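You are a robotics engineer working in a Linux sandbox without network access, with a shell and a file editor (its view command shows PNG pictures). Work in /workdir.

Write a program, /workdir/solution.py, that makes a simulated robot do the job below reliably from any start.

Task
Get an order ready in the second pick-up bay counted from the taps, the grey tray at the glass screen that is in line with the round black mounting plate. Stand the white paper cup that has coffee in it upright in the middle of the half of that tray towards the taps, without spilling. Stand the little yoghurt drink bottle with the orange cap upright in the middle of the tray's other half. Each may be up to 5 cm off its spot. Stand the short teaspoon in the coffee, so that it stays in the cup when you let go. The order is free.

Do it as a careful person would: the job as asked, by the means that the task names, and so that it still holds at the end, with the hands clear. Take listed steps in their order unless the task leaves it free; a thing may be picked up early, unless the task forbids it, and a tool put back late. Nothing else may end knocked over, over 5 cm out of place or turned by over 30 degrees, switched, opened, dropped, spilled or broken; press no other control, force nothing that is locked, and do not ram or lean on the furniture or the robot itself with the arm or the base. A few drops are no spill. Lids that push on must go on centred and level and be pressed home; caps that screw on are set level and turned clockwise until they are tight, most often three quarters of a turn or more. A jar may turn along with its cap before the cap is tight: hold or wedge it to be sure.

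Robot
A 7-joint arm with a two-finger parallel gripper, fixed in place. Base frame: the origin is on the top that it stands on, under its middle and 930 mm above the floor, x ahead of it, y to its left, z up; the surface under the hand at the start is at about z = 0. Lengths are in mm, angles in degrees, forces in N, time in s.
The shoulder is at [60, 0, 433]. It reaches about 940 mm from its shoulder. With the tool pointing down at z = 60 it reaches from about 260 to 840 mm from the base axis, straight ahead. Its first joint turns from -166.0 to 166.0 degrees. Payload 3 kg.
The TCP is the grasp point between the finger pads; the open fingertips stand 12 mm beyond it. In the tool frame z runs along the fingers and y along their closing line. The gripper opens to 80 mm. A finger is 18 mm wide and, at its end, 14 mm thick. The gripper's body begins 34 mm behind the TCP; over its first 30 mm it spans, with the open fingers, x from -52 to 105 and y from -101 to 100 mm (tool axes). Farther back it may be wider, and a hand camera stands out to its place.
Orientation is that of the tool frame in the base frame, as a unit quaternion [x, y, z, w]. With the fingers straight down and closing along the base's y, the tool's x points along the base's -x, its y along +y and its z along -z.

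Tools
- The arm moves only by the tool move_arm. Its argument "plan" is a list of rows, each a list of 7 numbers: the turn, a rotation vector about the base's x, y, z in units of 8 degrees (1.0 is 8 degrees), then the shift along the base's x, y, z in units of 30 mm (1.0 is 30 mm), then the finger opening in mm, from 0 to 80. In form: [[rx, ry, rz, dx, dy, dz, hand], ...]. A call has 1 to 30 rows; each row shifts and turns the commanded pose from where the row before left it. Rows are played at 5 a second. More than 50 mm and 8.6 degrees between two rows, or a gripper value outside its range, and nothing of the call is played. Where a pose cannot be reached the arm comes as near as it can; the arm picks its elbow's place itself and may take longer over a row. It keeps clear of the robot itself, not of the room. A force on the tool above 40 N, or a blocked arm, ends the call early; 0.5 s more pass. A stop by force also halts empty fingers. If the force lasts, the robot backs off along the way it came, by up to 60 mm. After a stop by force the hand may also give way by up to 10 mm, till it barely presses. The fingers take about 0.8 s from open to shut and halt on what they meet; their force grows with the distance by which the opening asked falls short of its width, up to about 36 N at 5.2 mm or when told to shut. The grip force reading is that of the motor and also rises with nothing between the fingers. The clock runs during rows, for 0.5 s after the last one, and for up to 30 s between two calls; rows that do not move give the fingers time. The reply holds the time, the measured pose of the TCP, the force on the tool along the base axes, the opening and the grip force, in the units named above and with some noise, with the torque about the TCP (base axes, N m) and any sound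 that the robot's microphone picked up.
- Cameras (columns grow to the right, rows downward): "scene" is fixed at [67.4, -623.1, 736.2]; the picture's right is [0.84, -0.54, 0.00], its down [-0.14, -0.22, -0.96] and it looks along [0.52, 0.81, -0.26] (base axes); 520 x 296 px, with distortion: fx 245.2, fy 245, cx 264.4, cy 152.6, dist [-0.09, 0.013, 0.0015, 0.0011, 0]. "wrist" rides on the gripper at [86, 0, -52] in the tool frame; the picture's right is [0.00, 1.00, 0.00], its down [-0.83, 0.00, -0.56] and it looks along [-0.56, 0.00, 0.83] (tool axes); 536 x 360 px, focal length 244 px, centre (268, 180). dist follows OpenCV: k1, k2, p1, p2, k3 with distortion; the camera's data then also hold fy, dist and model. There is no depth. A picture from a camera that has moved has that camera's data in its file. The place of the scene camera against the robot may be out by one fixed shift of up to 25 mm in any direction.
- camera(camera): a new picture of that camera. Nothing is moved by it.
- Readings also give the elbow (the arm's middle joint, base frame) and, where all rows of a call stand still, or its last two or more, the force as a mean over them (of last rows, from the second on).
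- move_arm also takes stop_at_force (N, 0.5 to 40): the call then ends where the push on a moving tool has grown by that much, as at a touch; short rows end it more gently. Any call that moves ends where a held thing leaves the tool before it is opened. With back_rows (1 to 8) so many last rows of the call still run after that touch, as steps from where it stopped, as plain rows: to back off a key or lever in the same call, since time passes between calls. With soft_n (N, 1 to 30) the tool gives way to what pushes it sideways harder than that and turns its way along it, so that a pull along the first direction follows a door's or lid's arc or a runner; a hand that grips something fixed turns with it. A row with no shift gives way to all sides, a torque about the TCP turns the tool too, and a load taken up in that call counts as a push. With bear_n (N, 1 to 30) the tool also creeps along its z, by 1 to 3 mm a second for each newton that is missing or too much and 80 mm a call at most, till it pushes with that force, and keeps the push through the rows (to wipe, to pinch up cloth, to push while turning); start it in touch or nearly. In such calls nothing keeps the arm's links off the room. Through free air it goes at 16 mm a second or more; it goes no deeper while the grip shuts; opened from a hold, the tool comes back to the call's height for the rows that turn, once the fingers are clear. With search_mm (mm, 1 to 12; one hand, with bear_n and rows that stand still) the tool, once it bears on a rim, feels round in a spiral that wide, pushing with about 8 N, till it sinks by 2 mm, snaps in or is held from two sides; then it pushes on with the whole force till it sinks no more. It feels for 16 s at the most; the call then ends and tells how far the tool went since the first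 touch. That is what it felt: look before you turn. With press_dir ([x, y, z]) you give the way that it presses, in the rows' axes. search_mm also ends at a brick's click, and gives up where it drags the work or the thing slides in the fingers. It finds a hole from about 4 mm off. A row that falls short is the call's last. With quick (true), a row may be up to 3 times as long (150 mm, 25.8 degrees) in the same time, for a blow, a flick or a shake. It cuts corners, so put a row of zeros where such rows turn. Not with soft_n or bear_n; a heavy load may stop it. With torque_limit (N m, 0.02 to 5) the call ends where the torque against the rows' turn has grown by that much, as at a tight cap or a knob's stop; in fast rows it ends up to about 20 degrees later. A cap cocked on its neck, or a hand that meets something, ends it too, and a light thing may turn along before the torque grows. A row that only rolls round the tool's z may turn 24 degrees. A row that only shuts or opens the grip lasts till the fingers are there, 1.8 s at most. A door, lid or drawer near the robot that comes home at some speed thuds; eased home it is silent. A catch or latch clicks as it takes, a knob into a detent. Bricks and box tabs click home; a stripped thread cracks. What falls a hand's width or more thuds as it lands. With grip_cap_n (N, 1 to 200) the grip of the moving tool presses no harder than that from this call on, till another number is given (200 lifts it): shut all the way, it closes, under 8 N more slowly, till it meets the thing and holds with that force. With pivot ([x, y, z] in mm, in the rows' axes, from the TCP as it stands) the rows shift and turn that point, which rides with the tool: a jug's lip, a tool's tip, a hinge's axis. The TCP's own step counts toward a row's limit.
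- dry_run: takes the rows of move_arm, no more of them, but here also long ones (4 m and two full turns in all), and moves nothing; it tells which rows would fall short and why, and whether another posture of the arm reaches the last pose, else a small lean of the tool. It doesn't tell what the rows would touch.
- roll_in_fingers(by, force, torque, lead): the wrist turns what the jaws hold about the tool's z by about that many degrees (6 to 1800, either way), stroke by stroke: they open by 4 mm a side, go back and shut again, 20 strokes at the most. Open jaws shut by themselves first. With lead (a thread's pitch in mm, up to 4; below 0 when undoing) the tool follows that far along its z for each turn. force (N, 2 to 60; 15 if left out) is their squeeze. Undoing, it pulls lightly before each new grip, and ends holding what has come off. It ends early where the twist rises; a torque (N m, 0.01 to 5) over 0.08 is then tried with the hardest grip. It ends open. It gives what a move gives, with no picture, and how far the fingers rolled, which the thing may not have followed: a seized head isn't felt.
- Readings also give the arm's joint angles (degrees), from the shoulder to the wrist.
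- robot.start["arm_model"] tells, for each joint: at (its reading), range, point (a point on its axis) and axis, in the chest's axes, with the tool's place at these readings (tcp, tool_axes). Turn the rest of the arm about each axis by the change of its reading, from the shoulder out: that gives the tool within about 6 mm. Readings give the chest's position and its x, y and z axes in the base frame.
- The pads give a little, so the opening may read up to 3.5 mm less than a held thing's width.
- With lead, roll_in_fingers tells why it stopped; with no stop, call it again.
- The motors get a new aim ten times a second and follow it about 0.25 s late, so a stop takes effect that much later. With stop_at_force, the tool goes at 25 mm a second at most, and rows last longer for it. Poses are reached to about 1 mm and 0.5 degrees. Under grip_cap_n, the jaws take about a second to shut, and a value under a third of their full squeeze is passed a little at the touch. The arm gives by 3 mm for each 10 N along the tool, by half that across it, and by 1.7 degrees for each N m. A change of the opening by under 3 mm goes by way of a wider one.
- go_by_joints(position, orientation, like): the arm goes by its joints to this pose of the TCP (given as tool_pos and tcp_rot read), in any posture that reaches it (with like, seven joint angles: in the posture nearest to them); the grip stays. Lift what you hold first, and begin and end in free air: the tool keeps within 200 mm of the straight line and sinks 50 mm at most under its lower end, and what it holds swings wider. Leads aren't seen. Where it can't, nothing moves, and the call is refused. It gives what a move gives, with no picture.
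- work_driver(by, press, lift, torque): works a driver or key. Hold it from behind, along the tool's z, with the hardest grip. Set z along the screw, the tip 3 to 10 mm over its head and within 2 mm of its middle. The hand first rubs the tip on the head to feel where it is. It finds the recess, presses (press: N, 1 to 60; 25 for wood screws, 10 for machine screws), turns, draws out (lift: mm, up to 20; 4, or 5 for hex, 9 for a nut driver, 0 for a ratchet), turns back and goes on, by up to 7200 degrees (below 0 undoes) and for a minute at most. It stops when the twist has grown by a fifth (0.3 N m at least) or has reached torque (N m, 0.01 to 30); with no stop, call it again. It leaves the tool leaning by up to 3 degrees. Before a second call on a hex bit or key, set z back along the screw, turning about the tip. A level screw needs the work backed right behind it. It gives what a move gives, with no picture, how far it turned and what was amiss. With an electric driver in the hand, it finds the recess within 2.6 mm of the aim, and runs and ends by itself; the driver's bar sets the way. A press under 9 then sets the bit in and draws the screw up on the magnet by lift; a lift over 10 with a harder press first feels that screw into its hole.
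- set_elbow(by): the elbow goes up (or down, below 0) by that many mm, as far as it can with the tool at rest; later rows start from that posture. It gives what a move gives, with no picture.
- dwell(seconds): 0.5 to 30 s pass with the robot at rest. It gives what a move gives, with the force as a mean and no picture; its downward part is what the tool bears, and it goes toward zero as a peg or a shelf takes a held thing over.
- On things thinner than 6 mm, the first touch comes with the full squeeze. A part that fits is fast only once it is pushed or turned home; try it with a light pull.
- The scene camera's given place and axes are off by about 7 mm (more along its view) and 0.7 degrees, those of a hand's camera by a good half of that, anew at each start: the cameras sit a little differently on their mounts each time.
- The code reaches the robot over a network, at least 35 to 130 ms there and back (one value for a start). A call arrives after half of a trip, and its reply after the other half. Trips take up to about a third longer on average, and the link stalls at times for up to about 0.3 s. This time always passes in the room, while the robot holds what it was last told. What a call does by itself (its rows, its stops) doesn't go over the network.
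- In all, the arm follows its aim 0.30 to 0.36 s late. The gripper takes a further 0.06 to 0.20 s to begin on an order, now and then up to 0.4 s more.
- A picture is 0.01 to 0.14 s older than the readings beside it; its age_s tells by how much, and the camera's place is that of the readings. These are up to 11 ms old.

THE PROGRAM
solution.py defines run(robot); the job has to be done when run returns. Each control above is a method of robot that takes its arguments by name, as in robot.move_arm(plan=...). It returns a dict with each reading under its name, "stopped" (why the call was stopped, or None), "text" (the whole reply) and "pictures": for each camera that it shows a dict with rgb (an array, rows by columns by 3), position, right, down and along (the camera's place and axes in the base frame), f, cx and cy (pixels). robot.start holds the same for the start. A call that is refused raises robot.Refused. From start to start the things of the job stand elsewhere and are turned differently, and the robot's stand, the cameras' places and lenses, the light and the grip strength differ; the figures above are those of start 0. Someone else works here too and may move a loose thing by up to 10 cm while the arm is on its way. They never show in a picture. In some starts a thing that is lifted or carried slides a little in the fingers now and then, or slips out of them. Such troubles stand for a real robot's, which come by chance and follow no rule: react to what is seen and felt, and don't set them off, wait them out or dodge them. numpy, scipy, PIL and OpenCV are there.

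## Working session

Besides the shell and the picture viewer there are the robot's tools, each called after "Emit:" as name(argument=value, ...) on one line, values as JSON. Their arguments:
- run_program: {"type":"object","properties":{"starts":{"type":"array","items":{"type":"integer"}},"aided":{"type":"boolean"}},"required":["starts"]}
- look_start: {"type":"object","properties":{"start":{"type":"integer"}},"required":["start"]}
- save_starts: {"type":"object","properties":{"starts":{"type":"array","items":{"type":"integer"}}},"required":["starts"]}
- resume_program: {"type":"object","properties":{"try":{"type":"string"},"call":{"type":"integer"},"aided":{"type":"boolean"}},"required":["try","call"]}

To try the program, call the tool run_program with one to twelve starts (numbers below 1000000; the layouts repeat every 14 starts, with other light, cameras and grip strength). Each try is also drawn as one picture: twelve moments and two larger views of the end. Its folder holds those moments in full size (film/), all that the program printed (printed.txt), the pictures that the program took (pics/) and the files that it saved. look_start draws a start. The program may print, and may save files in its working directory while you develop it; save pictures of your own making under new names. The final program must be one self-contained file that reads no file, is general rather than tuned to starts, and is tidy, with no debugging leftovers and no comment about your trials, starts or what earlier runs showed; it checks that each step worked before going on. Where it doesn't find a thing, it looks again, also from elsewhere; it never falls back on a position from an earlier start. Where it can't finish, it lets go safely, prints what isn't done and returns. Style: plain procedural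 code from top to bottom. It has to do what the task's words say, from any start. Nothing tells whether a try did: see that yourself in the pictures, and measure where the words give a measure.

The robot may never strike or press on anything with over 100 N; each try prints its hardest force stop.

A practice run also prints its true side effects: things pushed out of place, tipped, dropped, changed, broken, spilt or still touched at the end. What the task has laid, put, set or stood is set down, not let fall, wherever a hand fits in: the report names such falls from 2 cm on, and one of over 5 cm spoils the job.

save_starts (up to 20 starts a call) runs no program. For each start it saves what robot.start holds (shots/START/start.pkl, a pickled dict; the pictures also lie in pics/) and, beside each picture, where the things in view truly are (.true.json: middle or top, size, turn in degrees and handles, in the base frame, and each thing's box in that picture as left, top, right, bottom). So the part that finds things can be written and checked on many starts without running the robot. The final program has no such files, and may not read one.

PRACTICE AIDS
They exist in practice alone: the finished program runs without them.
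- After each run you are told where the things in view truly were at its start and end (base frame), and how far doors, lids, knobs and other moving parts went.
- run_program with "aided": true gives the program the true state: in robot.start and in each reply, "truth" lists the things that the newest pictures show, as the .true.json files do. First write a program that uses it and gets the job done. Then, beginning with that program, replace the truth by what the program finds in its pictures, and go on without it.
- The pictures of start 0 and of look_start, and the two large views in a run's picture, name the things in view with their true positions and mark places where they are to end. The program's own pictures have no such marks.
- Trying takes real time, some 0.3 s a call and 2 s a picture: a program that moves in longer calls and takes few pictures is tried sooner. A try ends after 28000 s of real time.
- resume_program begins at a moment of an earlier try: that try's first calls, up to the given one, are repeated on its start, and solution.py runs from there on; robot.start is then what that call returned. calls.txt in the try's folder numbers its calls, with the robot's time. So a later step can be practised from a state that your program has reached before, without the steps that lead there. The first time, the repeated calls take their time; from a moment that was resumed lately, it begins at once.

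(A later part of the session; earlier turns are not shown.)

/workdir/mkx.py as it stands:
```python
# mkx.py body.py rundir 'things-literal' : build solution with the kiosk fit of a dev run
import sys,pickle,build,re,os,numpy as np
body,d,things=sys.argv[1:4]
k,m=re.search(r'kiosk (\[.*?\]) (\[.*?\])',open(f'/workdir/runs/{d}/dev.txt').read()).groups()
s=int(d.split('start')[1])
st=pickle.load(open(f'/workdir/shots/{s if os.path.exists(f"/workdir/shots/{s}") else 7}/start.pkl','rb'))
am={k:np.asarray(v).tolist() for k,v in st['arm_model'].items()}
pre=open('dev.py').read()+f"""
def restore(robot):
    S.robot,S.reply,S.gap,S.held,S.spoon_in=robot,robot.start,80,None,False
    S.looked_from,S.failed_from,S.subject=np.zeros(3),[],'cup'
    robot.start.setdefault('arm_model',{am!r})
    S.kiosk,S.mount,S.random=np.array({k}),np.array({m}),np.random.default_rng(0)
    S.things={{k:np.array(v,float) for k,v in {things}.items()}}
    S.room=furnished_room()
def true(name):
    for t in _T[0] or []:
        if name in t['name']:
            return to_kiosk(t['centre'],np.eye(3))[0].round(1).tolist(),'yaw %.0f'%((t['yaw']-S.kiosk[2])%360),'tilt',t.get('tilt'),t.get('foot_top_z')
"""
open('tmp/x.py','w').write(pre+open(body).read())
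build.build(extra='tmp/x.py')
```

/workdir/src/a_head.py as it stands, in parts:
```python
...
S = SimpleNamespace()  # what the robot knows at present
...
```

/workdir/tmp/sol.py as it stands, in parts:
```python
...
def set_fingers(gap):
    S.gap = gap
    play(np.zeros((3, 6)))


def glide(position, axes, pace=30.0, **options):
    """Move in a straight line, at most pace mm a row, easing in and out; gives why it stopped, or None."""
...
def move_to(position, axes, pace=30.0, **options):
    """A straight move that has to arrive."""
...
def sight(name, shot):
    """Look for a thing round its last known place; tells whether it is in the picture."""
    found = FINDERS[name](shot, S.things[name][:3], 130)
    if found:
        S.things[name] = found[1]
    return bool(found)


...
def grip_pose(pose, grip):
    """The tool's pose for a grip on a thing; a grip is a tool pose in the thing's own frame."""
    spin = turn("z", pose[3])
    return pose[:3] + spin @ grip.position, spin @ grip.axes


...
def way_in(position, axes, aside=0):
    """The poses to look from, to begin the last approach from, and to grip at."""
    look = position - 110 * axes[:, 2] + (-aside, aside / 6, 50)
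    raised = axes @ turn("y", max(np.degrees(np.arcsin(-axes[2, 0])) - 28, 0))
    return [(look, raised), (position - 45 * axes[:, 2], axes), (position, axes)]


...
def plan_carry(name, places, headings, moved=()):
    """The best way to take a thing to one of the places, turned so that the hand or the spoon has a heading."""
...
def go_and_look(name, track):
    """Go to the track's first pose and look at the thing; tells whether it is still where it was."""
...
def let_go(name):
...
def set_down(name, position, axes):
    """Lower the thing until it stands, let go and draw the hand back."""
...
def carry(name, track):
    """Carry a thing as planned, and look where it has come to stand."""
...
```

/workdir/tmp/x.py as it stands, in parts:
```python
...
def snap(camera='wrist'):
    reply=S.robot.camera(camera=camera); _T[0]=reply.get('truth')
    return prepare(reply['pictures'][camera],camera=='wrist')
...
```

Emit:
resume_program(try="020_start36", call=44)

```text
start 36: the program ran to its end; ended at 291 s after 158 calls; force stops 0; side effects: yoghurt drink is still touched; yoghurt drink/cap is still touched; picture: runs/024_start36/film.png
truly, at the start (base frame, mm): large paper cup middle [880.0, -74.0, 55.0], turned -30.0 degrees; second pick-up bay top [471.0, 512.0, 4.0], turned 135.0 degrees; yoghurt drink middle [601.0, 303.0, 52.0], turned -56.0 degrees; teaspoon middle [209.0, 477.0, 7.0], turned -47.0 degrees; small paper cup middle [54.0, 543.0, 79.0], turned 135.0 degrees; small paper cup middle [-68.0, 419.0, 79.0], turned -158.0 degrees; small paper cup middle [-68.0, 419.0, 71.0], turned -90.0 degrees; clear plastic cup middle [509.0, 110.0, 85.0], turned -135.0 degrees; lid middle [601.0, 303.0, 102.0], turned -56.0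 degrees; clear plastic cup middle [509.0, 110.0, 77.0], turned -68.0 degrees; clear plastic cup middle [509.0, 110.0, 69.0], turned 0.0 degrees; clear plastic cup middle [509.0, 110.0, 61.0], turned 67.0 degrees; second hatch shutter middle [533.0, 573.0, 79.0], slid to 0.0 (shut 0.0, open 158.0)
truly, at the end (base frame, mm): large paper cup middle [880.0, -74.0, 55.0], turned -30.0 degrees; second pick-up bay top [471.0, 512.0, 4.0], turned 135.0 degrees; yoghurt drink middle [504.0, 307.0, 52.0], turned -64.0 degrees; teaspoon middle [214.0, 396.0, 21.0], turned -98.0 degrees; lid middle [505.0, 307.0, 102.0], turned -64.0 degrees; second hatch shutter middle [533.0, 573.0, 79.0], slid to 0.0 (shut 0.0, open 158.0); clear plastic cup middle [630.0, -2.0, 85.0], turned 157.0 degrees; first hatch shutter middle [911.0, 195.0, 79.0], slid to 0.0 (shut 0.0, open 158.0)
truly, parts that move: second hatch shutter slides from 0 (shut) to 158 (open) mm: 0 at the start, 0 to 0 on the way, 0 at the end; first hatch shutter slides from 0 (shut) to 158 (open) mm: 0 at the start, 0 to 0 on the way, 0 at the end
0 t 94 #5 33.0/3.3/300 | 33.0/-1.4/299 | 33.0/-0.5/298 | 33.0/-0.5/298 | 33.0/-1.4/299
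1 t 110 #10 32.9/-0.3/302 | 32.9/-0.7/301 | 32.9/-0.9/301 | 32.9/-0.9/301 | 32.9/-0.3/301
2 t 127 #15 32.8/0.6/300 | 32.8/-2.0/300 | 32.8/-2.0/300 | 32.8/-1.0/300 | 32.8/-1.4/300
3 t 143 #20 32.8/0.0/301 | 32.8/-0.6/300 | 32.8/-1.0/300 | 32.8/-1.8/300 | 32.8/-0.2/300
4 t 156 #23 33.0/1.1/302 | 33.0/-1.7/301 | STOP 0.0/0.5/220
5 t 178 #29 33.2/3.0/300 | 33.2/-1.3/300 | 33.2/-0.8/299 | 33.2/-0.8/300 | 33.2/-1.8/301
6 t 195 #34 32.9/2.3/300 | 32.9/-0.9/299 | 32.9/-1.6/300 | 32.9/-0.6/299 | 32.9/-1.2/299
7 t 208 #37 33.1/0.0/301 | 33.1/-1.1/300 | STOP 0.1/-1.5/217
8 t 234 #43 32.3/0.5/299 | 32.3/-0.7/299 | 32.3/-1.3/299 | 32.3/-1.5/299 | 32.3/-1.2/299
9 t 250 #48 32.6/2.3/301 | 32.6/-0.8/301 | 32.6/-1.3/301 | 32.9/-1.5/297 | 32.9/-1.6/300
10 t 267 #53 32.9/0.8/300 | 32.9/-1.9/300 | 32.8/-1.6/299 | 32.8/-0.7/298 | 32.8/-1.0/298
11 t 284 #58 32.9/0.9/299 | 32.9/-1.4/292 | 32.8/-0.9/294 | 32.8/0.0/299 | 32.8/-1.2/295
```

```bash
cd /workdir && cat > x4.py <<'E'
def run(robot):
    restore(robot); S.gap=0
    let_go('bottle')
    S.things['bottle']=np.array([239,-54,0,0.])
    tr=plan_carry('cup',[(540,-128)],[range(0,360,20)])
    carry('cup',tr)
    for c in range(12):
      try:
        tr=plan_carry('cup',[S.things['cup'][:2]],[range(60,121,20)])
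        go_and_look('cup',tr)
        look,near,(p,A)=way_in(*grip_pose(S.things['cup'],tr.grip))
        set_fingers(40); move_to(*near); move_to(p,A,stop_at_force=4); set_fingers(0)
        out=[]
        def rep(st): snap(); out.append('%s%.1f/%.1f'%('STOP ' if st else '',S.reply['finger_gap'],S.reply['ft_force'][2]))
        for d in ((0,0,36),(-70,0,36),(0,0,36),(-70,0,36),(0,0,36)):
            rep(glide(p+d,A,10 if len(out)==0 else 26))
            if S.reply['finger_gap']<.7: break
        print(c,'t %.0f'%S.reply['time_s'],'#%d'%len(_SHOTS),p.round(),' | '.join(out))
        if S.reply['finger_gap']<.7:
            let_go('cup')
        else:
            set_down('cup',p,A)
        if not sight('cup',snap()): print('fell'); return
      except Trouble as e: print(e); return
E
python3 mkx.py x4.py 020_start36 "{'spoon':[-106,-256,18,309],'cup':[704,-125,0,0],'bottle':[239,-54,0,0]}"
```

```text
(no output)
```

Emit:
resume_program(try="020_start36", call=44)

```text
start 36: the program ran to its end; ended at 280 s after 125 calls; force stops 0; side effects: cup served is still touched; picture: runs/025_start36/film.png
truly, at the start (base frame, mm): large paper cup middle [880.0, -74.0, 55.0], turned -30.0 degrees; second pick-up bay top [471.0, 512.0, 4.0], turned 135.0 degrees; yoghurt drink middle [601.0, 303.0, 52.0], turned -56.0 degrees; teaspoon middle [209.0, 477.0, 7.0], turned -47.0 degrees; small paper cup middle [54.0, 543.0, 79.0], turned 135.0 degrees; small paper cup middle [-68.0, 419.0, 79.0], turned -158.0 degrees; small paper cup middle [-68.0, 419.0, 71.0], turned -90.0 degrees; clear plastic cup middle [509.0, 110.0, 85.0], turned -135.0 degrees; lid middle [601.0, 303.0, 102.0], turned -56.0 degrees; clear plastic cup middle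 [509.0, 110.0, 77.0], turned -68.0 degrees; clear plastic cup middle [509.0, 110.0, 69.0], turned 0.0 degrees; clear plastic cup middle [509.0, 110.0, 61.0], turned 67.0 degrees; second hatch shutter middle [533.0, 573.0, 79.0], slid to 0.0 (shut 0.0, open 158.0)
truly, at the end (base frame, mm): 
truly, parts that move: second hatch shutter slides from 0 (shut) to 158 (open) mm: 0 at the start, 0 to 0 on the way, 0 at the end
0 t 161 #9 [ 579. -133.   97.] 2.0/-2.8 | 2.0/-2.1 | 2.0/-3.5 | 2.0/-2.8 | 2.0/-2.6
1 t 202 #16 [ 579. -132.   97.] 2.1/-2.8 | 2.1/-2.3 | 2.1/-2.9 | 2.1/-2.6 | 2.1/-2.3
2 t 241 #23 [ 580. -132.   97.] 2.1/-2.4 | 2.1/-2.4 | 2.1/-2.9 | 2.1/-3.0 | 2.1/-2.2
3 t 278 #30 [ 581. -132.   97.] 3.4/-2.3 | 3.4/-2.0 | 3.4/-2.2 | 3.4/-3.0 | 3.4/-2.5
something is in the way under the cup
```

```bash
cd /workdir; ls; wc -l src/*; cat build.py; ls runs | tail -30
```

```text
build.py
crop.py
data.py
dev.py
e1.py
e2.py
e3.py
e4.py
e5.py
e6.py
geo.py
kin.py
layouts.json
lib0.py
loadshots.py
mkx.py
off.py
pics
runs
sheet.py
shots
solution.py
src
start0
sub.py
t1.py
t10.py
t11.py
t12.py
t13.py
t14.py
t15.py
t16.py
t17.py
t18.py
t19.py
t2.py
t20.py
t3.py
t4.py
t5.py
t6.py
t7.py
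t8.py
t9.py
t_coarse.py
t_edges.py
t_starts.py
tmp
truths.py
view.py
x1.py
x2.py
x3.py
x4.py
   57 src/a_head.py
   85 src/b_camera.py
   91 src/c_kiosk.py
  215 src/d_things.py
  166 src/e_room.py
  127 src/f_plan.py
   93 src/g_move.py
  107 src/h_look.py
  213 src/i_carry.py
  111 src/j_spoon.py
  125 src/k_main.py
 1390 total
import glob
def build(out='/workdir/solution.py',extra=None):
    t=''.join(open(f).read() for f in sorted(glob.glob('/workdir/src/*.py')))
    t=t.rstrip()+'\n'
    if extra: t+='\n\n'+open(extra).read()
    open(out,'w').write(t)
if __name__=='__main__':
    import sys
    build(extra=sys.argv[1] if len(sys.argv)>1 else None)
013_start41
013_start7
013_start70
013_start94
014_start31
015_start16
015_start7
015_start70
016_start7
017_start7
018_start7
019_start15
019_start16
019_start31
019_start70
020_start11
020_start149
020_start18
020_start20
020_start26
020_start33
020_start36
020_start41
020_start7
020_start94
021_start36
022_start36
023_start36
024_start36
025_start36
```

```bash
cd /workdir; cat src/a_head.py src/b_camera.py src/c_kiosk.py
```

```text
"""Get an order ready in the second pick-up bay: coffee, yoghurt drink and teaspoon.

Lengths are in mm. Places are given in the kiosk's frame, which the program finds in its
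pictures: the origin is on the counter under the middle of the grey tray, x runs along the
glass screen towards the taps, y towards the glass and z up.
"""
from types import SimpleNamespace

import cv2
import numpy as np
from scipy.optimize import least_squares
from scipy.spatial.transform import Rotation

UP = np.array([0.0, 0.0, 1.0])
S = SimpleNamespace()  # what the robot knows at present


class Trouble(Exception):
    """A step did not work out."""


# ---------------------------------------------------------------- geometry

def unit(v):
    v = np.asarray(v, float)
    return v / np.maximum(np.linalg.norm(v, axis=-1, keepdims=True), 1e-9)


def level(degrees):
    """Level unit vectors in the given compass directions."""
    a = np.radians(degrees)
    return np.stack([np.cos(a), np.sin(a), 0 * a], -1)


def turn(axis, degrees):
    return Rotation.from_euler(axis, degrees, degrees=True).as_matrix()


def tool_axes(heading, pitch=0.0):
    """The hand camera looks towards heading; a pitch above 0 swings the fingers that way."""
    return turn("z", heading) @ turn("y", -pitch) @ np.diag([-1.0, 1.0, -1.0])


def to_kiosk(position, axes, kiosk=None):
    x, y, yaw = S.kiosk if kiosk is None else kiosk
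    back = turn("z", -yaw)
    return back @ (np.asarray(position) - [x, y, 0]), back @ axes


def to_base(position, axes):
    forth = turn("z", S.kiosk[2])
    return forth @ position + [S.kiosk[0], S.kiosk[1], 0], forth @ axes


def tool_pose():
    return to_kiosk(S.reply["tool_pos"], Rotation.from_quat(S.reply["tcp_rot"]).as_matrix())


# ---------------------------------------------------------------- pictures

def prepare(picture, wrist):
    """A picture with its log brightness and a mask of what the fingers leave in view."""
    rgb = np.asarray(picture["rgb"], np.float32)
    shot = SimpleNamespace(
        rgb=rgb, wrist=wrist, light=np.log(rgb.max(2) + 15), clear=np.ones(rgb.shape[:2], np.float32),
        eye=np.array(picture["position"], float), dist=picture.get("dist"),
        axes=np.array([picture["right"], picture["down"], picture["along"]], float).T,
        focal=np.array([picture["f"], picture.get("fy", picture["f"])]),
        centre=np.array([picture["cx"], picture["cy"]], float))
    if wrist:
        position, axes = tool_pose()
        inner = S.reply["finger_gap"] / 2 - 2
        for side in (-1, 1):
            corners = np.array([(x, side * (inner + y), z) for x in (-12, 10)
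                                for y, z in ((0, 14), (17, 14), (0, -12), (12, -32), (30, -32))])
            outline = cv2.convexHull(project(shot, position + corners @ axes.T).astype(np.int32))
            cv2.fillConvexPoly(shot.clear, outline, 0)
    return shot


def snap(camera="wrist"):
    return prepare(S.robot.camera(camera=camera)["pictures"][camera], camera == "wrist")


def camera_pose(shot, kiosk=None, mount=None):
    """The camera's place and axes, with the measured error of the hand camera's mount taken out."""
    eye, axes = shot.eye, shot.axes
    if shot.wrist:
        mount = S.mount if mount is None else mount
        eye, axes = eye + axes @ mount[:3], axes @ Rotation.from_rotvec(np.radians(mount[3:])).as_matrix()
    return to_kiosk(eye, axes, kiosk)


def project(shot, points, kiosk=None, mount=None):
    eye, axes = camera_pose(shot, kiosk, mount)
    local = (points - eye) @ axes
    flat = local[..., :2] / np.maximum(local[..., 2:], 1e-3)
    if shot.dist is not None:
        r2 = np.minimum((flat ** 2).sum(-1, keepdims=True), 9)
        flat = flat * (1 + shot.dist[0] * r2 + shot.dist[1] * r2 ** 2)
    return np.where(local[..., 2:] > 1e-3, np.clip(shot.centre + shot.focal * flat, -9e3, 9e3), -9e3)


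def back_project(shot, pixel, height):
    """Where the hand camera's ray through a pixel meets a level plane."""
    eye, axes = camera_pose(shot)
    ray = axes @ np.append((pixel - shot.centre) / shot.focal, 1)
    return eye + ray * (height - eye[2]) / min(ray[2], -1e-3)


def sample(image, pixels):
    """The image's values at an array of pixel places; 0 outside."""
    flat = pixels.reshape(-1, 2).astype(np.float32)
    padded = np.vstack([flat, np.zeros((-len(flat) % 1024 + 1024, 2), np.float32)]).reshape(-1, 1024, 2)
    values = cv2.remap(image, padded, None, cv2.INTER_LINEAR).reshape(-1, *image.shape[2:])
    return values[:len(flat)].reshape(pixels.shape[:-1] + image.shape[2:])


def plane_grid(low, high, step, height):
    x, y = np.meshgrid(np.arange(low[0], high[0], step), np.arange(low[1], high[1], step))
    return np.stack([x, y, np.full(x.shape, float(height))], -1)


def seek_edges(shot, image, points, inward, reach, least):
    """Near each point, the edge where the image grows brighter along inward.

    Gives the edges' pixel places, their normals and which of them were seen."""
    pixels = project(shot, points)
    tangent = unit(project(shot, points + np.cross(UP, inward)) - pixels)
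    normal = tangent[:, ::-1] * [1, -1]
    normal *= np.sign(((project(shot, points + inward) - pixels) * normal).sum(1, keepdims=True))
    offsets = np.arange(-reach - 1, reach + 1.01, 0.5)
    line = pixels[:, None] + offsets[:, None] * normal[:, None]
    profile = sum(sample(image, line + k * tangent[:, None]) for k in (-1, 0, 1)) / 3
    slope = profile[:, 2:] - profile[:, :-2]
    offsets = offsets[1:-1]
    k = 1 + (slope * np.exp(-0.5 * (offsets / reach) ** 2))[:, 1:-1].argmax(1)
    before, peak, after = (slope[np.arange(len(k)), k + i] for i in (-1, 0, 1))
    shift = offsets[k] + np.clip(0.25 * (after - before) / np.maximum(2 * peak - before - after, 1e-6), -1, 1)
    in_view = sample(shot.clear, line).min(1) > 0.99
    return pixels + shift[:, None] * normal, normal, in_view & (peak > least), in_view


# ---------------------------------------------------------------- finding the kiosk

BAYS = (535.0, 0.0, -535.0)  # counted from the taps; the outer two are lit blue
TRAY_TOP = 4.0


def kiosk_edges(spacing):
    """Points along the kiosk's marked edges, and the directions to their bright sides."""
    edges = [((590, -560), (726, -560), 19), ((726, -560), (726, -195), 21),  # drip tray
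             ((726, -195), (590, -195), 19), ((590, -195), (590, -560), 19),
             ((-800, 15), (780, 15), 177.5)]  # ledge
    for bay in BAYS:
        tray = [((-98, -80), (98, -80), 2.5), ((98, 84.3), (-98, 84.3), 5),  # front and back
                ((90, -60.3), (-90, -60.3), 3.5), ((-90, -44.8), (90, -44.8), 2),  # slot
                ((95.5, -49), (95.5, -56), 3.5), ((-95.5, -56), (-95.5, -49), 3.5),
                ((134, -75), (134, 50), 4), ((-134, 50), (-134, -75), 4)]  # sides
        edges += [((a[0] + bay, a[1]), (b[0] + bay, b[1]), z) for a, b, z in tray]
    points, inward = [], []
    for a, b, z in edges:
        a, b = np.append(a, z), np.append(b, z)
        count = max(round(np.linalg.norm(b - a) / spacing), 1)
        points += [a + (k + 0.5) / count * (b - a) for k in range(count)]
        inward += [np.cross(UP, unit(b - a))] * count
    return np.array(points), np.array(inward)


def top_view_features(shots, height, half, step):
    """Edge directions and blueness on a level plane round the robot, seen from above."""
    ground = plane_grid((-half, -half), (half, half), step, height)
    total, count = 0, 0
    for shot in shots:
        pixels = project(shot, ground, kiosk=np.zeros(3))
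        seen = cv2.erode(sample(shot.clear, pixels), np.ones((5, 5)))
        light = sample(cv2.GaussianBlur(shot.light, (0, 0), 1.0), pixels)
        gx, gy = cv2.Sobel(light, cv2.CV_32F, 1, 0) / 8, cv2.Sobel(light, cv2.CV_32F, 0, 1) / 8
        rgb = sample(shot.rgb, pixels)
        blue = np.clip((rgb[..., 2] - rgb[..., :2].max(-1)) / (rgb[..., 2] + 40) * 4 - 0.6, 0, 1)
        size = np.hypot(gx, gy) + 0.08
        total, count = total + np.stack([gx / size * seen, gy / size * seen, blue * seen]), count + seen
    return [cv2.GaussianBlur(layer / np.maximum(count, 1) ** 0.5, (0, 0), 1.0) for layer in total]


def match_kiosk(shots):
    """The kiosk's rough pose that suits the pictures best, its score and the best rival's score."""
    half, step, window = 2400, 6, 75
    points, inward = kiosk_edges(25)
    weights = inward * np.where(points[:, 2:] > 10, 0.6, 1.0)
    patches = np.array([(bay + x, y, TRAY_TOP) for bay in BAYS for x in (-70, 0, 70) for y in (-20, 30)])
    points = np.vstack([points, patches])
    weights = np.vstack([weights, np.outer(np.where(patches[:, 0] ** 2 > 1e4, 0.8, -2.0), UP)])
    layers = np.digitize(points[:, 2], (10, 100))
    groups = [[shot for shot in shots if shot.wrist == wrist] for wrist in (True, False)]
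    features = [[top_view_features(group, z, half, step) for z in (4, 15, 172)] for group in groups]
    found = []
    for yaw in np.arange(-180, 180, 1.5):
        spin = turn("z", yaw)
        middle = (spin @ [-100, 650, 0])[:2]
        cells = np.round(((points @ spin.T)[:, :2] + middle + half) / step).astype(int) - window
        scores = np.zeros((2, 2 * window, 2 * window), np.float32)
        for (i, j), weight, layer in zip(cells, weights @ spin.T, layers):
            for k in np.flatnonzero(abs(weight) > 0.05):
                for score, feature in zip(scores, features):
                    score += float(weight[k]) * feature[layer][k][j:j + 2 * window, i:i + 2 * window]
        score = scores[0] + cv2.dilate(scores[1], np.ones((11, 11)))
        for _ in range(2):
            j, i = np.unravel_index(score.argmax(), score.shape)
            found.append((score[j, i], *(middle + (np.array([i, j]) - window) * step), yaw))
            score[max(j - 15, 0):j + 15, max(i - 15, 0):i + 15] = 0
    found = np.array(sorted(found, reverse=True))
    apart = (abs((found[:, 3] - found[0, 3] + 180) % 360 - 180) > 8) | (np.hypot(*(found - found[0])[:, 1:3].T) > 120)
    return found[0, 1:], found[0, 0], found[apart][0, 0]


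def fit_kiosk(shots):
    """Refine the kiosk's pose and the hand camera's mount; gives the share of edges that fit."""
    points, inward = kiosk_edges(10)
    slack = np.array([3.0, 3.0, 3.0, 0.35, 0.35, 0.35])
    for reach in (12, 8, 5, 3, 2):
        edges = [seek_edges(shot, shot.light, points, inward, reach, 0.08) for shot in shots]

        def misfit(x):
            errors = [((project(shot, points[seen], x[:3], x[3:]) - pixels[seen]) * normal[seen]).sum(1)
                      for shot, (pixels, normal, seen, _) in zip(shots, edges)]
            return np.concatenate(errors + [np.tile(x[3:] / slack, 30) * 0.25])

        fit = least_squares(misfit, np.append(S.kiosk, S.mount), loss="cauchy", f_scale=reach / 4, x_scale="jac",
                            max_nfev=15)
        S.kiosk, S.mount = fit.x[:3], fit.x[3:]
    return (abs(fit.fun[:-30 * 6]) < 1.2).sum() / max(sum(edge[3].sum() for edge in edges), 100)
```

```bash
cd /workdir; cat src/d_things.py src/e_room.py
```

```text
# ---------------------------------------------------------------- finding the things

CUP_TOP, CUP_RIM, CUP_MOUTH, COFFEE_TOP, COFFEE_RADIUS = 110.0, 46.2, 40.8, 75.0, 38.0
BOTTLE_TOP, CAP_BOTTOM, CAP_RADIUS = 107.0, 97.0, 17.0
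PLATE, PLATE_RADIUS, PLATE_TOP = np.array([-10.0, -373.0]), 174.5, 18.0
CUP_STACKS = ((311, -257), (476, -251), (-317, -273), (-315, -447), (-508, -276), (-510, -460))
WORK_LOW, WORK_HIGH = np.array([-640.0, -560.0]), np.array([900.0, 70.0])


def ground(places):
    """The height of what lies under these places: counter, tray or mounting plate."""
    x, y = places[..., 0], places[..., 1]
    on_tray = (np.min([abs(x - bay) for bay in BAYS], 0) < 134) & (y > -80)
    return TRAY_TOP * on_tray + PLATE_TOP * (np.hypot(x - PLATE[0], y - PLATE[1]) < PLATE_RADIUS)


def standing(place):
    return np.array([place[0], place[1], ground(np.asarray(place))], float)


def ring(radius, height, count=24):
    return radius * level(np.arange(count) * 360 / count) + height * UP


def search_grid(near, reach, step):
    """Places on the work top within reach of a point."""
    grid = plane_grid(np.maximum(near[:2] - reach, WORK_LOW), np.minimum(near[:2] + reach, WORK_HIGH), step, 0)
    grid[..., 2] = ground(grid)
    return grid


def cup_scores(shot, places):
    """How much each place looks like a white rim round dark coffee."""
    eye = camera_pose(shot)[0]
    shift = (eye - places) * [1, 1, 0] * (CUP_TOP - COFFEE_TOP) / max(eye[2] - COFFEE_TOP, 1)
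    apart = np.linalg.norm(shift, axis=1)
    rim = project(shot, places[:, None] + ring(43.5, CUP_TOP - 1, 16))
    coffee = project(shot, (places + shift / 2 + CUP_TOP * UP)[:, None]
                     + ring(1, 0, 8) * (0.65 * (38 - apart / 2))[:, None, None])
    seen = sample(shot.clear, rim) > 0.99
    white = np.where(seen, sample(cv2.dilate(shot.light, np.ones((3, 3))), rim), 9)
    score = np.sort(white, 1)[:, 1] - np.sort(sample(shot.light, coffee), 1)[:, 5]
    usable = (seen.sum(1) >= 12) & (sample(shot.clear, coffee).min(1) > 0.99) & (apart < 52)
    return np.where(usable, score, 0)


def fit_cup(shot, place):
    """Fit the rim's and the coffee's outlines; gives the place and the share of them that fit."""
    eye, outward, guess = camera_pose(shot)[0], ring(1, 0, 48), place
    for reach in (7, 4, 2):
        place = standing(place)
        shift = (eye - place) * [1, 1, 0] * (CUP_TOP - COFFEE_TOP) / (eye[2] - COFFEE_TOP)
        scale = (eye[2] - CUP_TOP) / (eye[2] - COFFEE_TOP)
        far_side = outward @ shift < 3
        mouth = np.linalg.norm(CUP_MOUTH * outward - shift, axis=1) < COFFEE_RADIUS * scale - 1
        coffee = np.linalg.norm(COFFEE_RADIUS * scale * outward + shift, axis=1) < CUP_MOUTH - 2
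        model = np.vstack([ring(CUP_RIM, CUP_TOP - 1.5, 48)[far_side], ring(CUP_MOUTH, CUP_TOP - 1, 48)[mouth],
                           ring(COFFEE_RADIUS, COFFEE_TOP, 48)[coffee]])
        bright = np.vstack([-outward[far_side], outward[mouth], outward[coffee]])
        pixels, normal, seen, in_view = seek_edges(shot, shot.light, place + model, bright, reach, 0.1)
        if seen.sum() < 20 or not coffee.any() or not mouth.any() or np.linalg.norm((place - guess)[:2]) > 20:
            return place, 0.0
        fit = least_squares(
            lambda xy: ((project(shot, np.append(xy, place[2]) + model) - pixels) * normal).sum(1)[seen],
            place[:2], loss="cauchy", f_scale=reach / 3)
        place[:2] = fit.x
    millimetre = shot.focal[0] / np.linalg.norm(eye - place - CUP_TOP * UP)
    return place, (abs(fit.fun) < max(1.0, 1.8 * millimetre)).sum() / in_view.sum()


def find_cup(shot, near, reach):
    """The upright cup that has coffee in it, as (quality, pose), or None."""
    places = search_grid(near, reach, 4).reshape(-1, 3)
    places = places[sample(shot.clear, project(shot, places + CUP_TOP * UP)) > 0]
    scores = cup_scores(shot, places)
    guesses = [near]
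    while len(guesses) < 4 and len(scores) and scores.max() > 0.45:
        guesses.append(places[scores.argmax()])
        scores[np.linalg.norm(places - guesses[-1], axis=1) < 40] = 0
    place, share = max((fit_cup(shot, guess) for guess in guesses), key=lambda fit: fit[1])
    return (share, np.append(place, 0)) if share > 0.65 else None


def orange_blobs(shot):
    """The outlines of the orange patches that are wholly in view, with and without their glaring parts."""
    hue, saturation, value = cv2.split(cv2.cvtColor(cv2.GaussianBlur(shot.rgb, (0, 0), 0.7), cv2.COLOR_RGB2HSV))
    inside = cv2.erode(shot.clear, np.ones((3, 3)), borderType=cv2.BORDER_CONSTANT, borderValue=0)
    orange, blobs = (hue > 8) & (hue < 56) & (value > 55), []
    for pale in (1.0, 0.4, 0.3, 0.2):
        mask = orange & ((saturation > 0.5) | (saturation > pale) & (value > 200))
        mask = cv2.morphologyEx(mask.astype(np.uint8), cv2.MORPH_OPEN, np.ones((3, 3), np.uint8))
        for outline in cv2.findContours(mask, cv2.RETR_EXTERNAL, cv2.CHAIN_APPROX_NONE)[0]:
            columns, rows = outline[:, 0].T
            vivid = saturation[rows.min():rows.max() + 1, columns.min():columns.max() + 1] > 0.55
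            if cv2.contourArea(outline) > 25 and inside[rows, columns].all() and vivid.mean() > 0.12:
                blobs.append(cv2.convexHull(outline))
    return blobs


def find_bottle(shot, near, reach):
    """The upright bottle under its orange cap, as (quality, pose), or None."""
    cap = np.vstack([ring(CAP_RADIUS, BOTTLE_TOP - 0.5), ring(CAP_RADIUS, CAP_BOTTOM)])
    (eye, axes), outward = camera_pose(shot), ring(1, 0, 16)[:, :2].T
    found = [(0.0, None)]
    for blob in orange_blobs(shot):
        middle, radius = cv2.minEnclosingCircle(blob)
        ray = axes @ np.append((middle - shot.centre) / shot.focal, 1)
        centre = eye + ray * shot.focal[0] * (CAP_RADIUS + 1) / radius
        if abs(centre[2] - BOTTLE_TOP) > 0.4 * np.linalg.norm(centre - eye):
            continue
        extent = (blob[:, 0] @ outward).max(0) + 0.5
        place = standing(centre)
        for _ in range(2):
            fit = least_squares(lambda xy: (project(shot, np.append(xy, place[2]) + cap) @ outward).max(0) - extent,
                                place[:2], loss="cauchy", f_scale=1.0)
            place = standing(fit.x)
        if (abs(place - near)[:2] > reach).any() or (place[:2] < WORK_LOW).any() or (place[:2] > WORK_HIGH).any():
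            continue
        outline = cv2.convexHull(project(shot, place + cap).astype(np.float32))
        expected, area = cv2.contourArea(outline), cv2.contourArea(blob) + cv2.arcLength(blob, True) / 2
        shared = cv2.intersectConvexConvex(outline, blob.astype(np.float32))[0] * area / cv2.contourArea(blob)
        shoulder = sample(shot.rgb, project(shot, place + ring(20.5, 72)))
        if np.sort(shoulder.min(1))[-5] > 45:
            found.append((min(shared, expected) / max(area, expected), np.append(place, 0)))
    share, pose = max(found, key=lambda item: item[0])
    return (share, pose) if share > 0.7 else None


def spoon_model():
    """Points on the handle, on the bowl and round about; x runs towards the bowl."""
    handle = [(x, y * np.interp(x, (-60, 20), (3.5, 1.5))) for x in np.linspace(-68, 21, 24) for y in (-1, 0, 1)]
    bowl = [(47 + r * 22 * x, r * 13.5 * y) for r in (0.3, 0.6, 0.9) for x, y, _ in ring(1, 0, 16)]
    around = [(x, side * y) for x in np.linspace(-68, 16, 15) for side in (-1, 1) for y in (9, 14)]
    around += [(47 + 27 * x, 19 * y) for x, y, _ in ring(1, 0, 20) if x > -0.8]
    around += [(x, y) for x in (-74, -77, -80) for y in (-3, 0, 3)]
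    return [np.array([(x, y, np.interp(x, (-70, 20, 47, 70), (2, 14, 5, 10))) for x, y in part])
            for part in (handle, bowl, around)]


def open_counter(shot):
    """A mask of the picture without the fingers and the tall or shiny things that are known."""
    mask = shot.clear.copy()
    solids = [np.vstack([ring(86, 0), ring(86, 26)]) + [*stack, 0] for stack in CUP_STACKS]
    solids += [np.vstack([ring(50, 0), ring(48, 152)]) + [*stack, 0] for stack in CUP_STACKS]
    solids.append(np.array([(x, y, z) for x in (584, 734) for y in (-566, -189) for z in (0, 22)], float))
    solids += [np.array([(bay + side * x, y, z) for x in (99, 138) for y in (-94, 70) for z in (2, 14)], float)
               for bay in BAYS for side in (-1, 1)]
    for name, foot, top in (("cup", 33, 48), ("bottle", 28, 24)):
        if name in S.things:
            solids.append(S.things[name][:3] + np.vstack([ring(foot, 0), ring(top, CUP_TOP)]))
    for solid in solids:
        pixels = project(shot, solid)
        pixels = pixels[pixels[:, 0] > -9e3].astype(np.int32)
        if len(pixels):
            cv2.fillConvexPoly(mask, cv2.convexHull(pixels), 0)
    return mask


def find_spoon(shot, near, reach):
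    """The spoon lying flat, found by its glints, as (quality, pose), or None."""
    step, eye = 1.5, camera_pose(shot)[0]
    grid = search_grid(near, reach + 90, step) + 8 * UP
    pixels = project(shot, grid)
    seen = (sample(open_counter(shot), pixels) > 0.99) & (np.linalg.norm(grid - eye, axis=2) < 2.2 * eye[2])
    light = np.log(sample(cv2.GaussianBlur(shot.rgb[..., :2].min(2), (0, 0), 0.6), pixels) + 20)
    glint = cv2.morphologyEx(light, cv2.MORPH_TOPHAT, cv2.getStructuringElement(cv2.MORPH_ELLIPSE, (11, 11)))
    glint = cv2.GaussianBlur(np.clip(glint / 0.4 - 0.15, 0, 1) * seen, (0, 0), 0.8).astype(np.float32)
    parts, corner = spoon_model(), grid[0, 0, :2]

    def score(poses):
        forth, foot = level(poses[:, 2])[:, None], np.c_[poses[:, :2], ground(poses)][:, None]
        means = []
        for part in parts:
            points = foot + part[:, :1] * forth + part[:, 1:2] * np.cross(UP, forth) + part[:, 2:] * UP
            points = eye + (points - eye) * (foot[..., 2:] + 8 - eye[2]) / (points[..., 2:] - eye[2])
            means.append(sample(glint, (points[..., :2] - corner) / step))
        handle = np.sqrt(means[0].reshape(len(poses), 4, -1).mean(2) + 1e-4).mean(1) ** 2
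        return np.sqrt(handle * means[1].mean(1)) - 1.5 * means[2].mean(1)

    coarse, guesses = cv2.resize(glint, None, fx=0.5, fy=0.5, interpolation=cv2.INTER_AREA), []
    for heading in range(0, 360, 8):
        pattern = np.zeros((61, 61), np.float32)
        for part, weight in zip(parts, (1, 1, -2)):
            cells = np.round(part @ turn("z", heading).T / (2 * step)).astype(int) + 30
            np.add.at(pattern, (cells[:, 1], cells[:, 0]), weight / len(part))
        response = cv2.filter2D(coarse, -1, pattern, borderType=cv2.BORDER_CONSTANT)
        j, i = np.unravel_index(response.argmax(), response.shape)
        guesses.append((*(corner + step * (2 * np.array([i, j]) + 0.5)), heading))
    guesses = np.array(guesses)
    nudges = np.array([(x, y, a) for x in range(-2, 3) for y in range(-2, 3) for a in range(-2, 3)], float)
    best = []
    for pose in guesses[np.argsort(-score(guesses))[:4]]:
        for size in (2.5, 1.5, 0.8, 0.4):
            scores = score(pose + size * nudges)
            pose = pose + size * nudges[scores.argmax()]
        best.append((scores.max(), np.append(standing(pose), pose[2] % 360)))
    quality, pose = max(best, key=lambda item: item[0])
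    return (quality, pose) if quality > 0.42 else None


def rim_notch(shot):
    """How plainly something narrow, such as a spoon's handle, lies across the cup's white rim."""
    notches = []
    for radius, height in ((44.5, CUP_TOP - 0.5), (42.5, CUP_TOP - 0.5)):
        pixels = project(shot, S.things["cup"][:3] + ring(radius, height, 360))
        light = sample(np.log(shot.rgb.mean(2) + 15), pixels)
        sides = np.minimum(*(np.median([np.roll(light, side * k) for k in range(12, 20)], 0) for side in (-1, 1)))
        notch = np.maximum(sides - light, 0) * (sample(shot.clear, pixels) > 0.99)
        notches.append(np.max([np.roll(notch, k) for k in range(-3, 4)], 0))
    return np.minimum(*notches).max()


FINDERS = {"cup": find_cup, "bottle": find_bottle, "spoon": find_spoon}


# ---------------------------------------------------------------- free space

CELL, FAR = 4.0, 120
ROOM_LOW, ROOM_HIGH = np.array([-760.0, -1100.0, -8.0]), np.array([960.0, 140.0, 900.0])


def add_solid(field, low, high, radius=0.0):
    """Enter a box, widened all round by radius, in a field of distances to the nearest solid."""
    low, high, reach = np.asarray(low, float), np.asarray(high, float), FAR + radius
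    first = np.clip((low - reach - ROOM_LOW) / CELL, 0, field.shape).astype(int)
    last = np.clip((high + reach - ROOM_LOW) / CELL + 1, 0, field.shape).astype(int)
    x, y, z = (np.maximum(np.maximum(a - c, c - b), 0).astype(np.float32)
               for a, b, c in ((low[k], high[k], ROOM_LOW[k] + CELL * np.arange(first[k], last[k])) for k in range(3)))
    across = np.maximum(np.hypot(x[:, None], y) - np.float32(radius), 0)
    part = field[first[0]:last[0], first[1]:last[1], first[2]:last[2]]
    np.minimum(part, np.minimum(np.sqrt(across[..., None] ** 2 + z ** 2) + 0.5, FAR).astype(np.uint8), out=part)


def add_post(field, place, radius, bottom, top):
    add_solid(field, (place[0], place[1], bottom), (place[0], place[1], top), radius)


def furnished_room():
    """The distance field of the kiosk's fixed parts and of the robot's own stand."""
    field = np.full(((ROOM_HIGH - ROOM_LOW) / CELL).astype(int), FAR, np.uint8)
    for low, high in (((-900, -1100, -20), (1000, 200, 0)),  # counter
                      ((-900, 84, 0), (1000, 200, 1000)),  # glass screen
                      ((-900, 15, 166), (800, 100, 180)),  # its ledge
                      ((895, -1100, 0), (1000, 200, 1000)),  # wall
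                      ((-900, -1100, 0), (-650, 200, 400)),  # supplies at the far end
                      ((588, -562, 0), (730, -193, 22)),  # drip tray
                      ((635, -530, 280), (680, -240, 530)),  # spouts and handles
                      ((625, -468, 400), (695, -388, 635)),  # the tall handle
                      ((660, -530, 350), (760, -240, 405)),  # shanks
                      ((742, -556, 338), (818, -218, 415))):  # bar
        add_solid(field, low, high)
    add_post(field, (790, -380), 50, 0, 350)
    add_post(field, PLATE, PLATE_RADIUS + 2, 0, PLATE_TOP)
    for bay in BAYS:
        add_solid(field, (bay - 134, -80, 0), (bay + 134, 85, TRAY_TOP))
        for side in (-1, 1):
            add_solid(field, (bay + side * 115 - 11, -92, 0), (bay + side * 115 + 11, 58, 16))
            add_solid(field, (bay + side * 140 - 12, 55, 0), (bay + side * 140 + 12, 100, 160))
    for stack in CUP_STACKS:
        for radius, top in ((82, 27), (48, 65), (43, 110), (38, 152)):
            add_post(field, stack, radius, 0, top)
    for place, radius, top in (((-25, 30, 0), 225, 104), ((60, 0, 0), 100, 320), ((-155, 165, 0), 45, 1000)):
        add_post(field, to_kiosk(place, np.eye(3))[0], radius, 0, top)
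    return field


def room_with(things):
    """The distance field with these loose things in it."""
    field = S.room.copy()
    for name, pose in things.items():
        if name == "cup":
            add_post(field, pose, 39, 0, pose[2] + 60)
            add_post(field, pose, CUP_RIM, pose[2] + 60, pose[2] + CUP_TOP)
        elif name == "bottle":
            add_post(field, pose, 24, 0, pose[2] + 80)
            add_post(field, pose, CAP_RADIUS + 1, 0, pose[2] + BOTTLE_TOP)
        else:
            for along, radius in ((-58, 13), (-32, 13), (-6, 13), (20, 13), (50, 21)):
                add_post(field, pose[:3] + along * level(pose[3]), radius, 0, pose[2] + 15)
    return field


def without(name):
    return {other: pose for other, pose in S.things.items() if other != name}


def room_round(field, centres, radii):
    """The least room left round a set of balls (the last axis but one of centres)."""
    cells = np.clip((centres - ROOM_LOW) / CELL + 0.5, 0, np.array(field.shape) - 1).astype(np.int32)
    return (field[cells[..., 0], cells[..., 1], cells[..., 2]] - radii).min(-1)


def balls_room(field, positions, axes, balls):
    """The room round balls (x, y, z, radius) that ride with the tool, for many poses."""
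    return room_round(field, positions[..., None, :] + balls[..., :3] @ axes.swapaxes(-1, -2), balls[..., 3])


HAND_BALLS = np.array(
    [(0, y * end, z, r) for y in np.linspace(-1, 1, 7) for z, r, end in ((-53, 23, 82), (-78, 27, 76))]  # body
    + [(-42, y, z, 12.5) for y in (-8, 8) for z in (-55, -74)] + [(-27, 0, -62, 19)]  # its connector
    + [(90, 0, -57, 33), (55, 0, -85, 22)]  # camera
    + [(0, 0, -125, 47), (0, 0, -160, 50), (0, -64, -131, 31)], float)  # flange


def finger_balls(gap):
    return np.array([(0, side * (gap / 2 + y), z, r) for side in (-1, 1)
                     for y, z, r in ((7, 4, 11), (8, -10, 12), (13, -26, 15))], float)


# ---------------------------------------------------------------- the arm

def forward(joints):
    """For joint angles (..., 7) in degrees: the tool's position and axes, the joints' points and axes."""
    model = S.robot.start["arm_model"]
    shoulder = np.array(S.robot.start["chest position"])
    angles = np.radians(joints - model["at"])[..., None, None]
    spin = np.broadcast_to(turn("z", -S.kiosk[2]), joints.shape[:-1] + (3, 3))
    shift = to_kiosk(shoulder, np.eye(3))[0]
    points, axes = [], []
    for k, (point, axis) in enumerate(zip(np.array(model["point"]), unit(model["axis"]))):
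        points.append(spin @ point + shift)
        axes.append(spin @ axis)
        cross = np.cross(np.eye(3), axis)
        angle = angles[..., k, :, :]
        spin = spin @ (np.eye(3) + np.sin(angle) * cross + (1 - np.cos(angle)) * (cross @ cross))
        shift = points[-1] - spin @ point
    return (spin @ model["tcp"] + shift, spin @ np.array(model["tool_axes"]).T,
            np.stack(points, -2), np.stack(axes, -2))


def arm_room(field, joints):
    """The room round the arm's links, less an allowance for their posture."""
    _, _, points, axes = forward(joints)
    shoulder, upper, elbow, wrist, last = (points[..., k, :] for k in (1, 2, 3, 5, 6))
    hinge, forearm, bend, down = (axes[..., k, :] for k in (3, 4, 5, 6))
    beside = last - wrist - ((last - wrist) * down).sum(-1, keepdims=True) * down
    balls = [(shoulder + 0.6 * (upper - shoulder), 68), (upper, 68), (elbow + 50 * hinge, 65), (elbow - 50 * hinge, 65)]
    balls += [(wrist - back * forearm + out * bend, radius) for back, out, radius in (
        (384, 0, 64), (330, 0, 62), (275, 0, 62), (225, 0, 62), (175, 35, 55), (125, 65, 48), (70, 80, 48),
        (0, 78, 58), (0, 0, 58))]
    balls += [(wrist + beside / 2, 58), (wrist + beside - 30 * down, 56), (wrist + beside + 20 * down, 56)]
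    return room_round(field, np.stack([centre for centre, _ in balls], -2), np.array([r + 10 for _, r in balls]))


def joint_slack(joints):
    """How far the nearest joint is from its limit."""
    low, high = np.array(S.robot.start["arm_model"]["range"]).T
    return np.minimum(joints - low, high - joints).min(-1)


def steer(joints, positions, axes, rounds):
    """Bring the tool towards poses by the least joint motion, as the arm itself does; gives the miss too."""
    low, high = np.array(S.robot.start["arm_model"]["range"]).T
    for _ in range(rounds):
        position, frame, points, hinges = forward(joints)
        twist = Rotation.from_matrix(axes @ frame.swapaxes(-1, -2)).as_rotvec()
        error = np.concatenate([(positions - position) / 300, twist], -1)
        miss = np.linalg.norm(error, axis=-1, keepdims=True)
        rates = np.concatenate([np.cross(hinges, position[:, None] - points) / 300, hinges], -1)
        pull = np.linalg.solve(rates.swapaxes(1, 2) @ rates + 1e-3 * np.eye(6),
                               (error / np.maximum(miss / 0.6, 1))[..., None])
        joints = np.clip(joints + np.degrees(rates @ pull)[..., 0], low, high)
    return joints, 300 * miss[:, 0]


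def joints_now():
    return np.array(S.reply["joint angles"], float)


def postures(positions, axes, count):
    """Up to count arm postures for each pose: the poses' numbers and the joint angles."""
    which = np.repeat(np.arange(len(positions)), count)
    seeds = S.random.uniform((-50, -40, -90, 50, -165, 0, -170), (50, 70, 90, 140, 165, 130, 170), (len(which), 7))
    ahead = (positions[which] - to_kiosk(np.zeros(3), np.eye(3))[0]) @ turn("z", S.kiosk[2]).T
    seeds[:, 0] += np.degrees(np.arctan2(ahead[:, 1], ahead[:, 0])) - seeds[:, 2] / 2
    seeds[::count] = joints_now()
    joints, miss = steer(seeds, positions[which], axes[which], 16)
    good = (miss < 1) & (joint_slack(joints) > 4) & (joints[:, 3] < 158)
    return which[good], joints[good]
```

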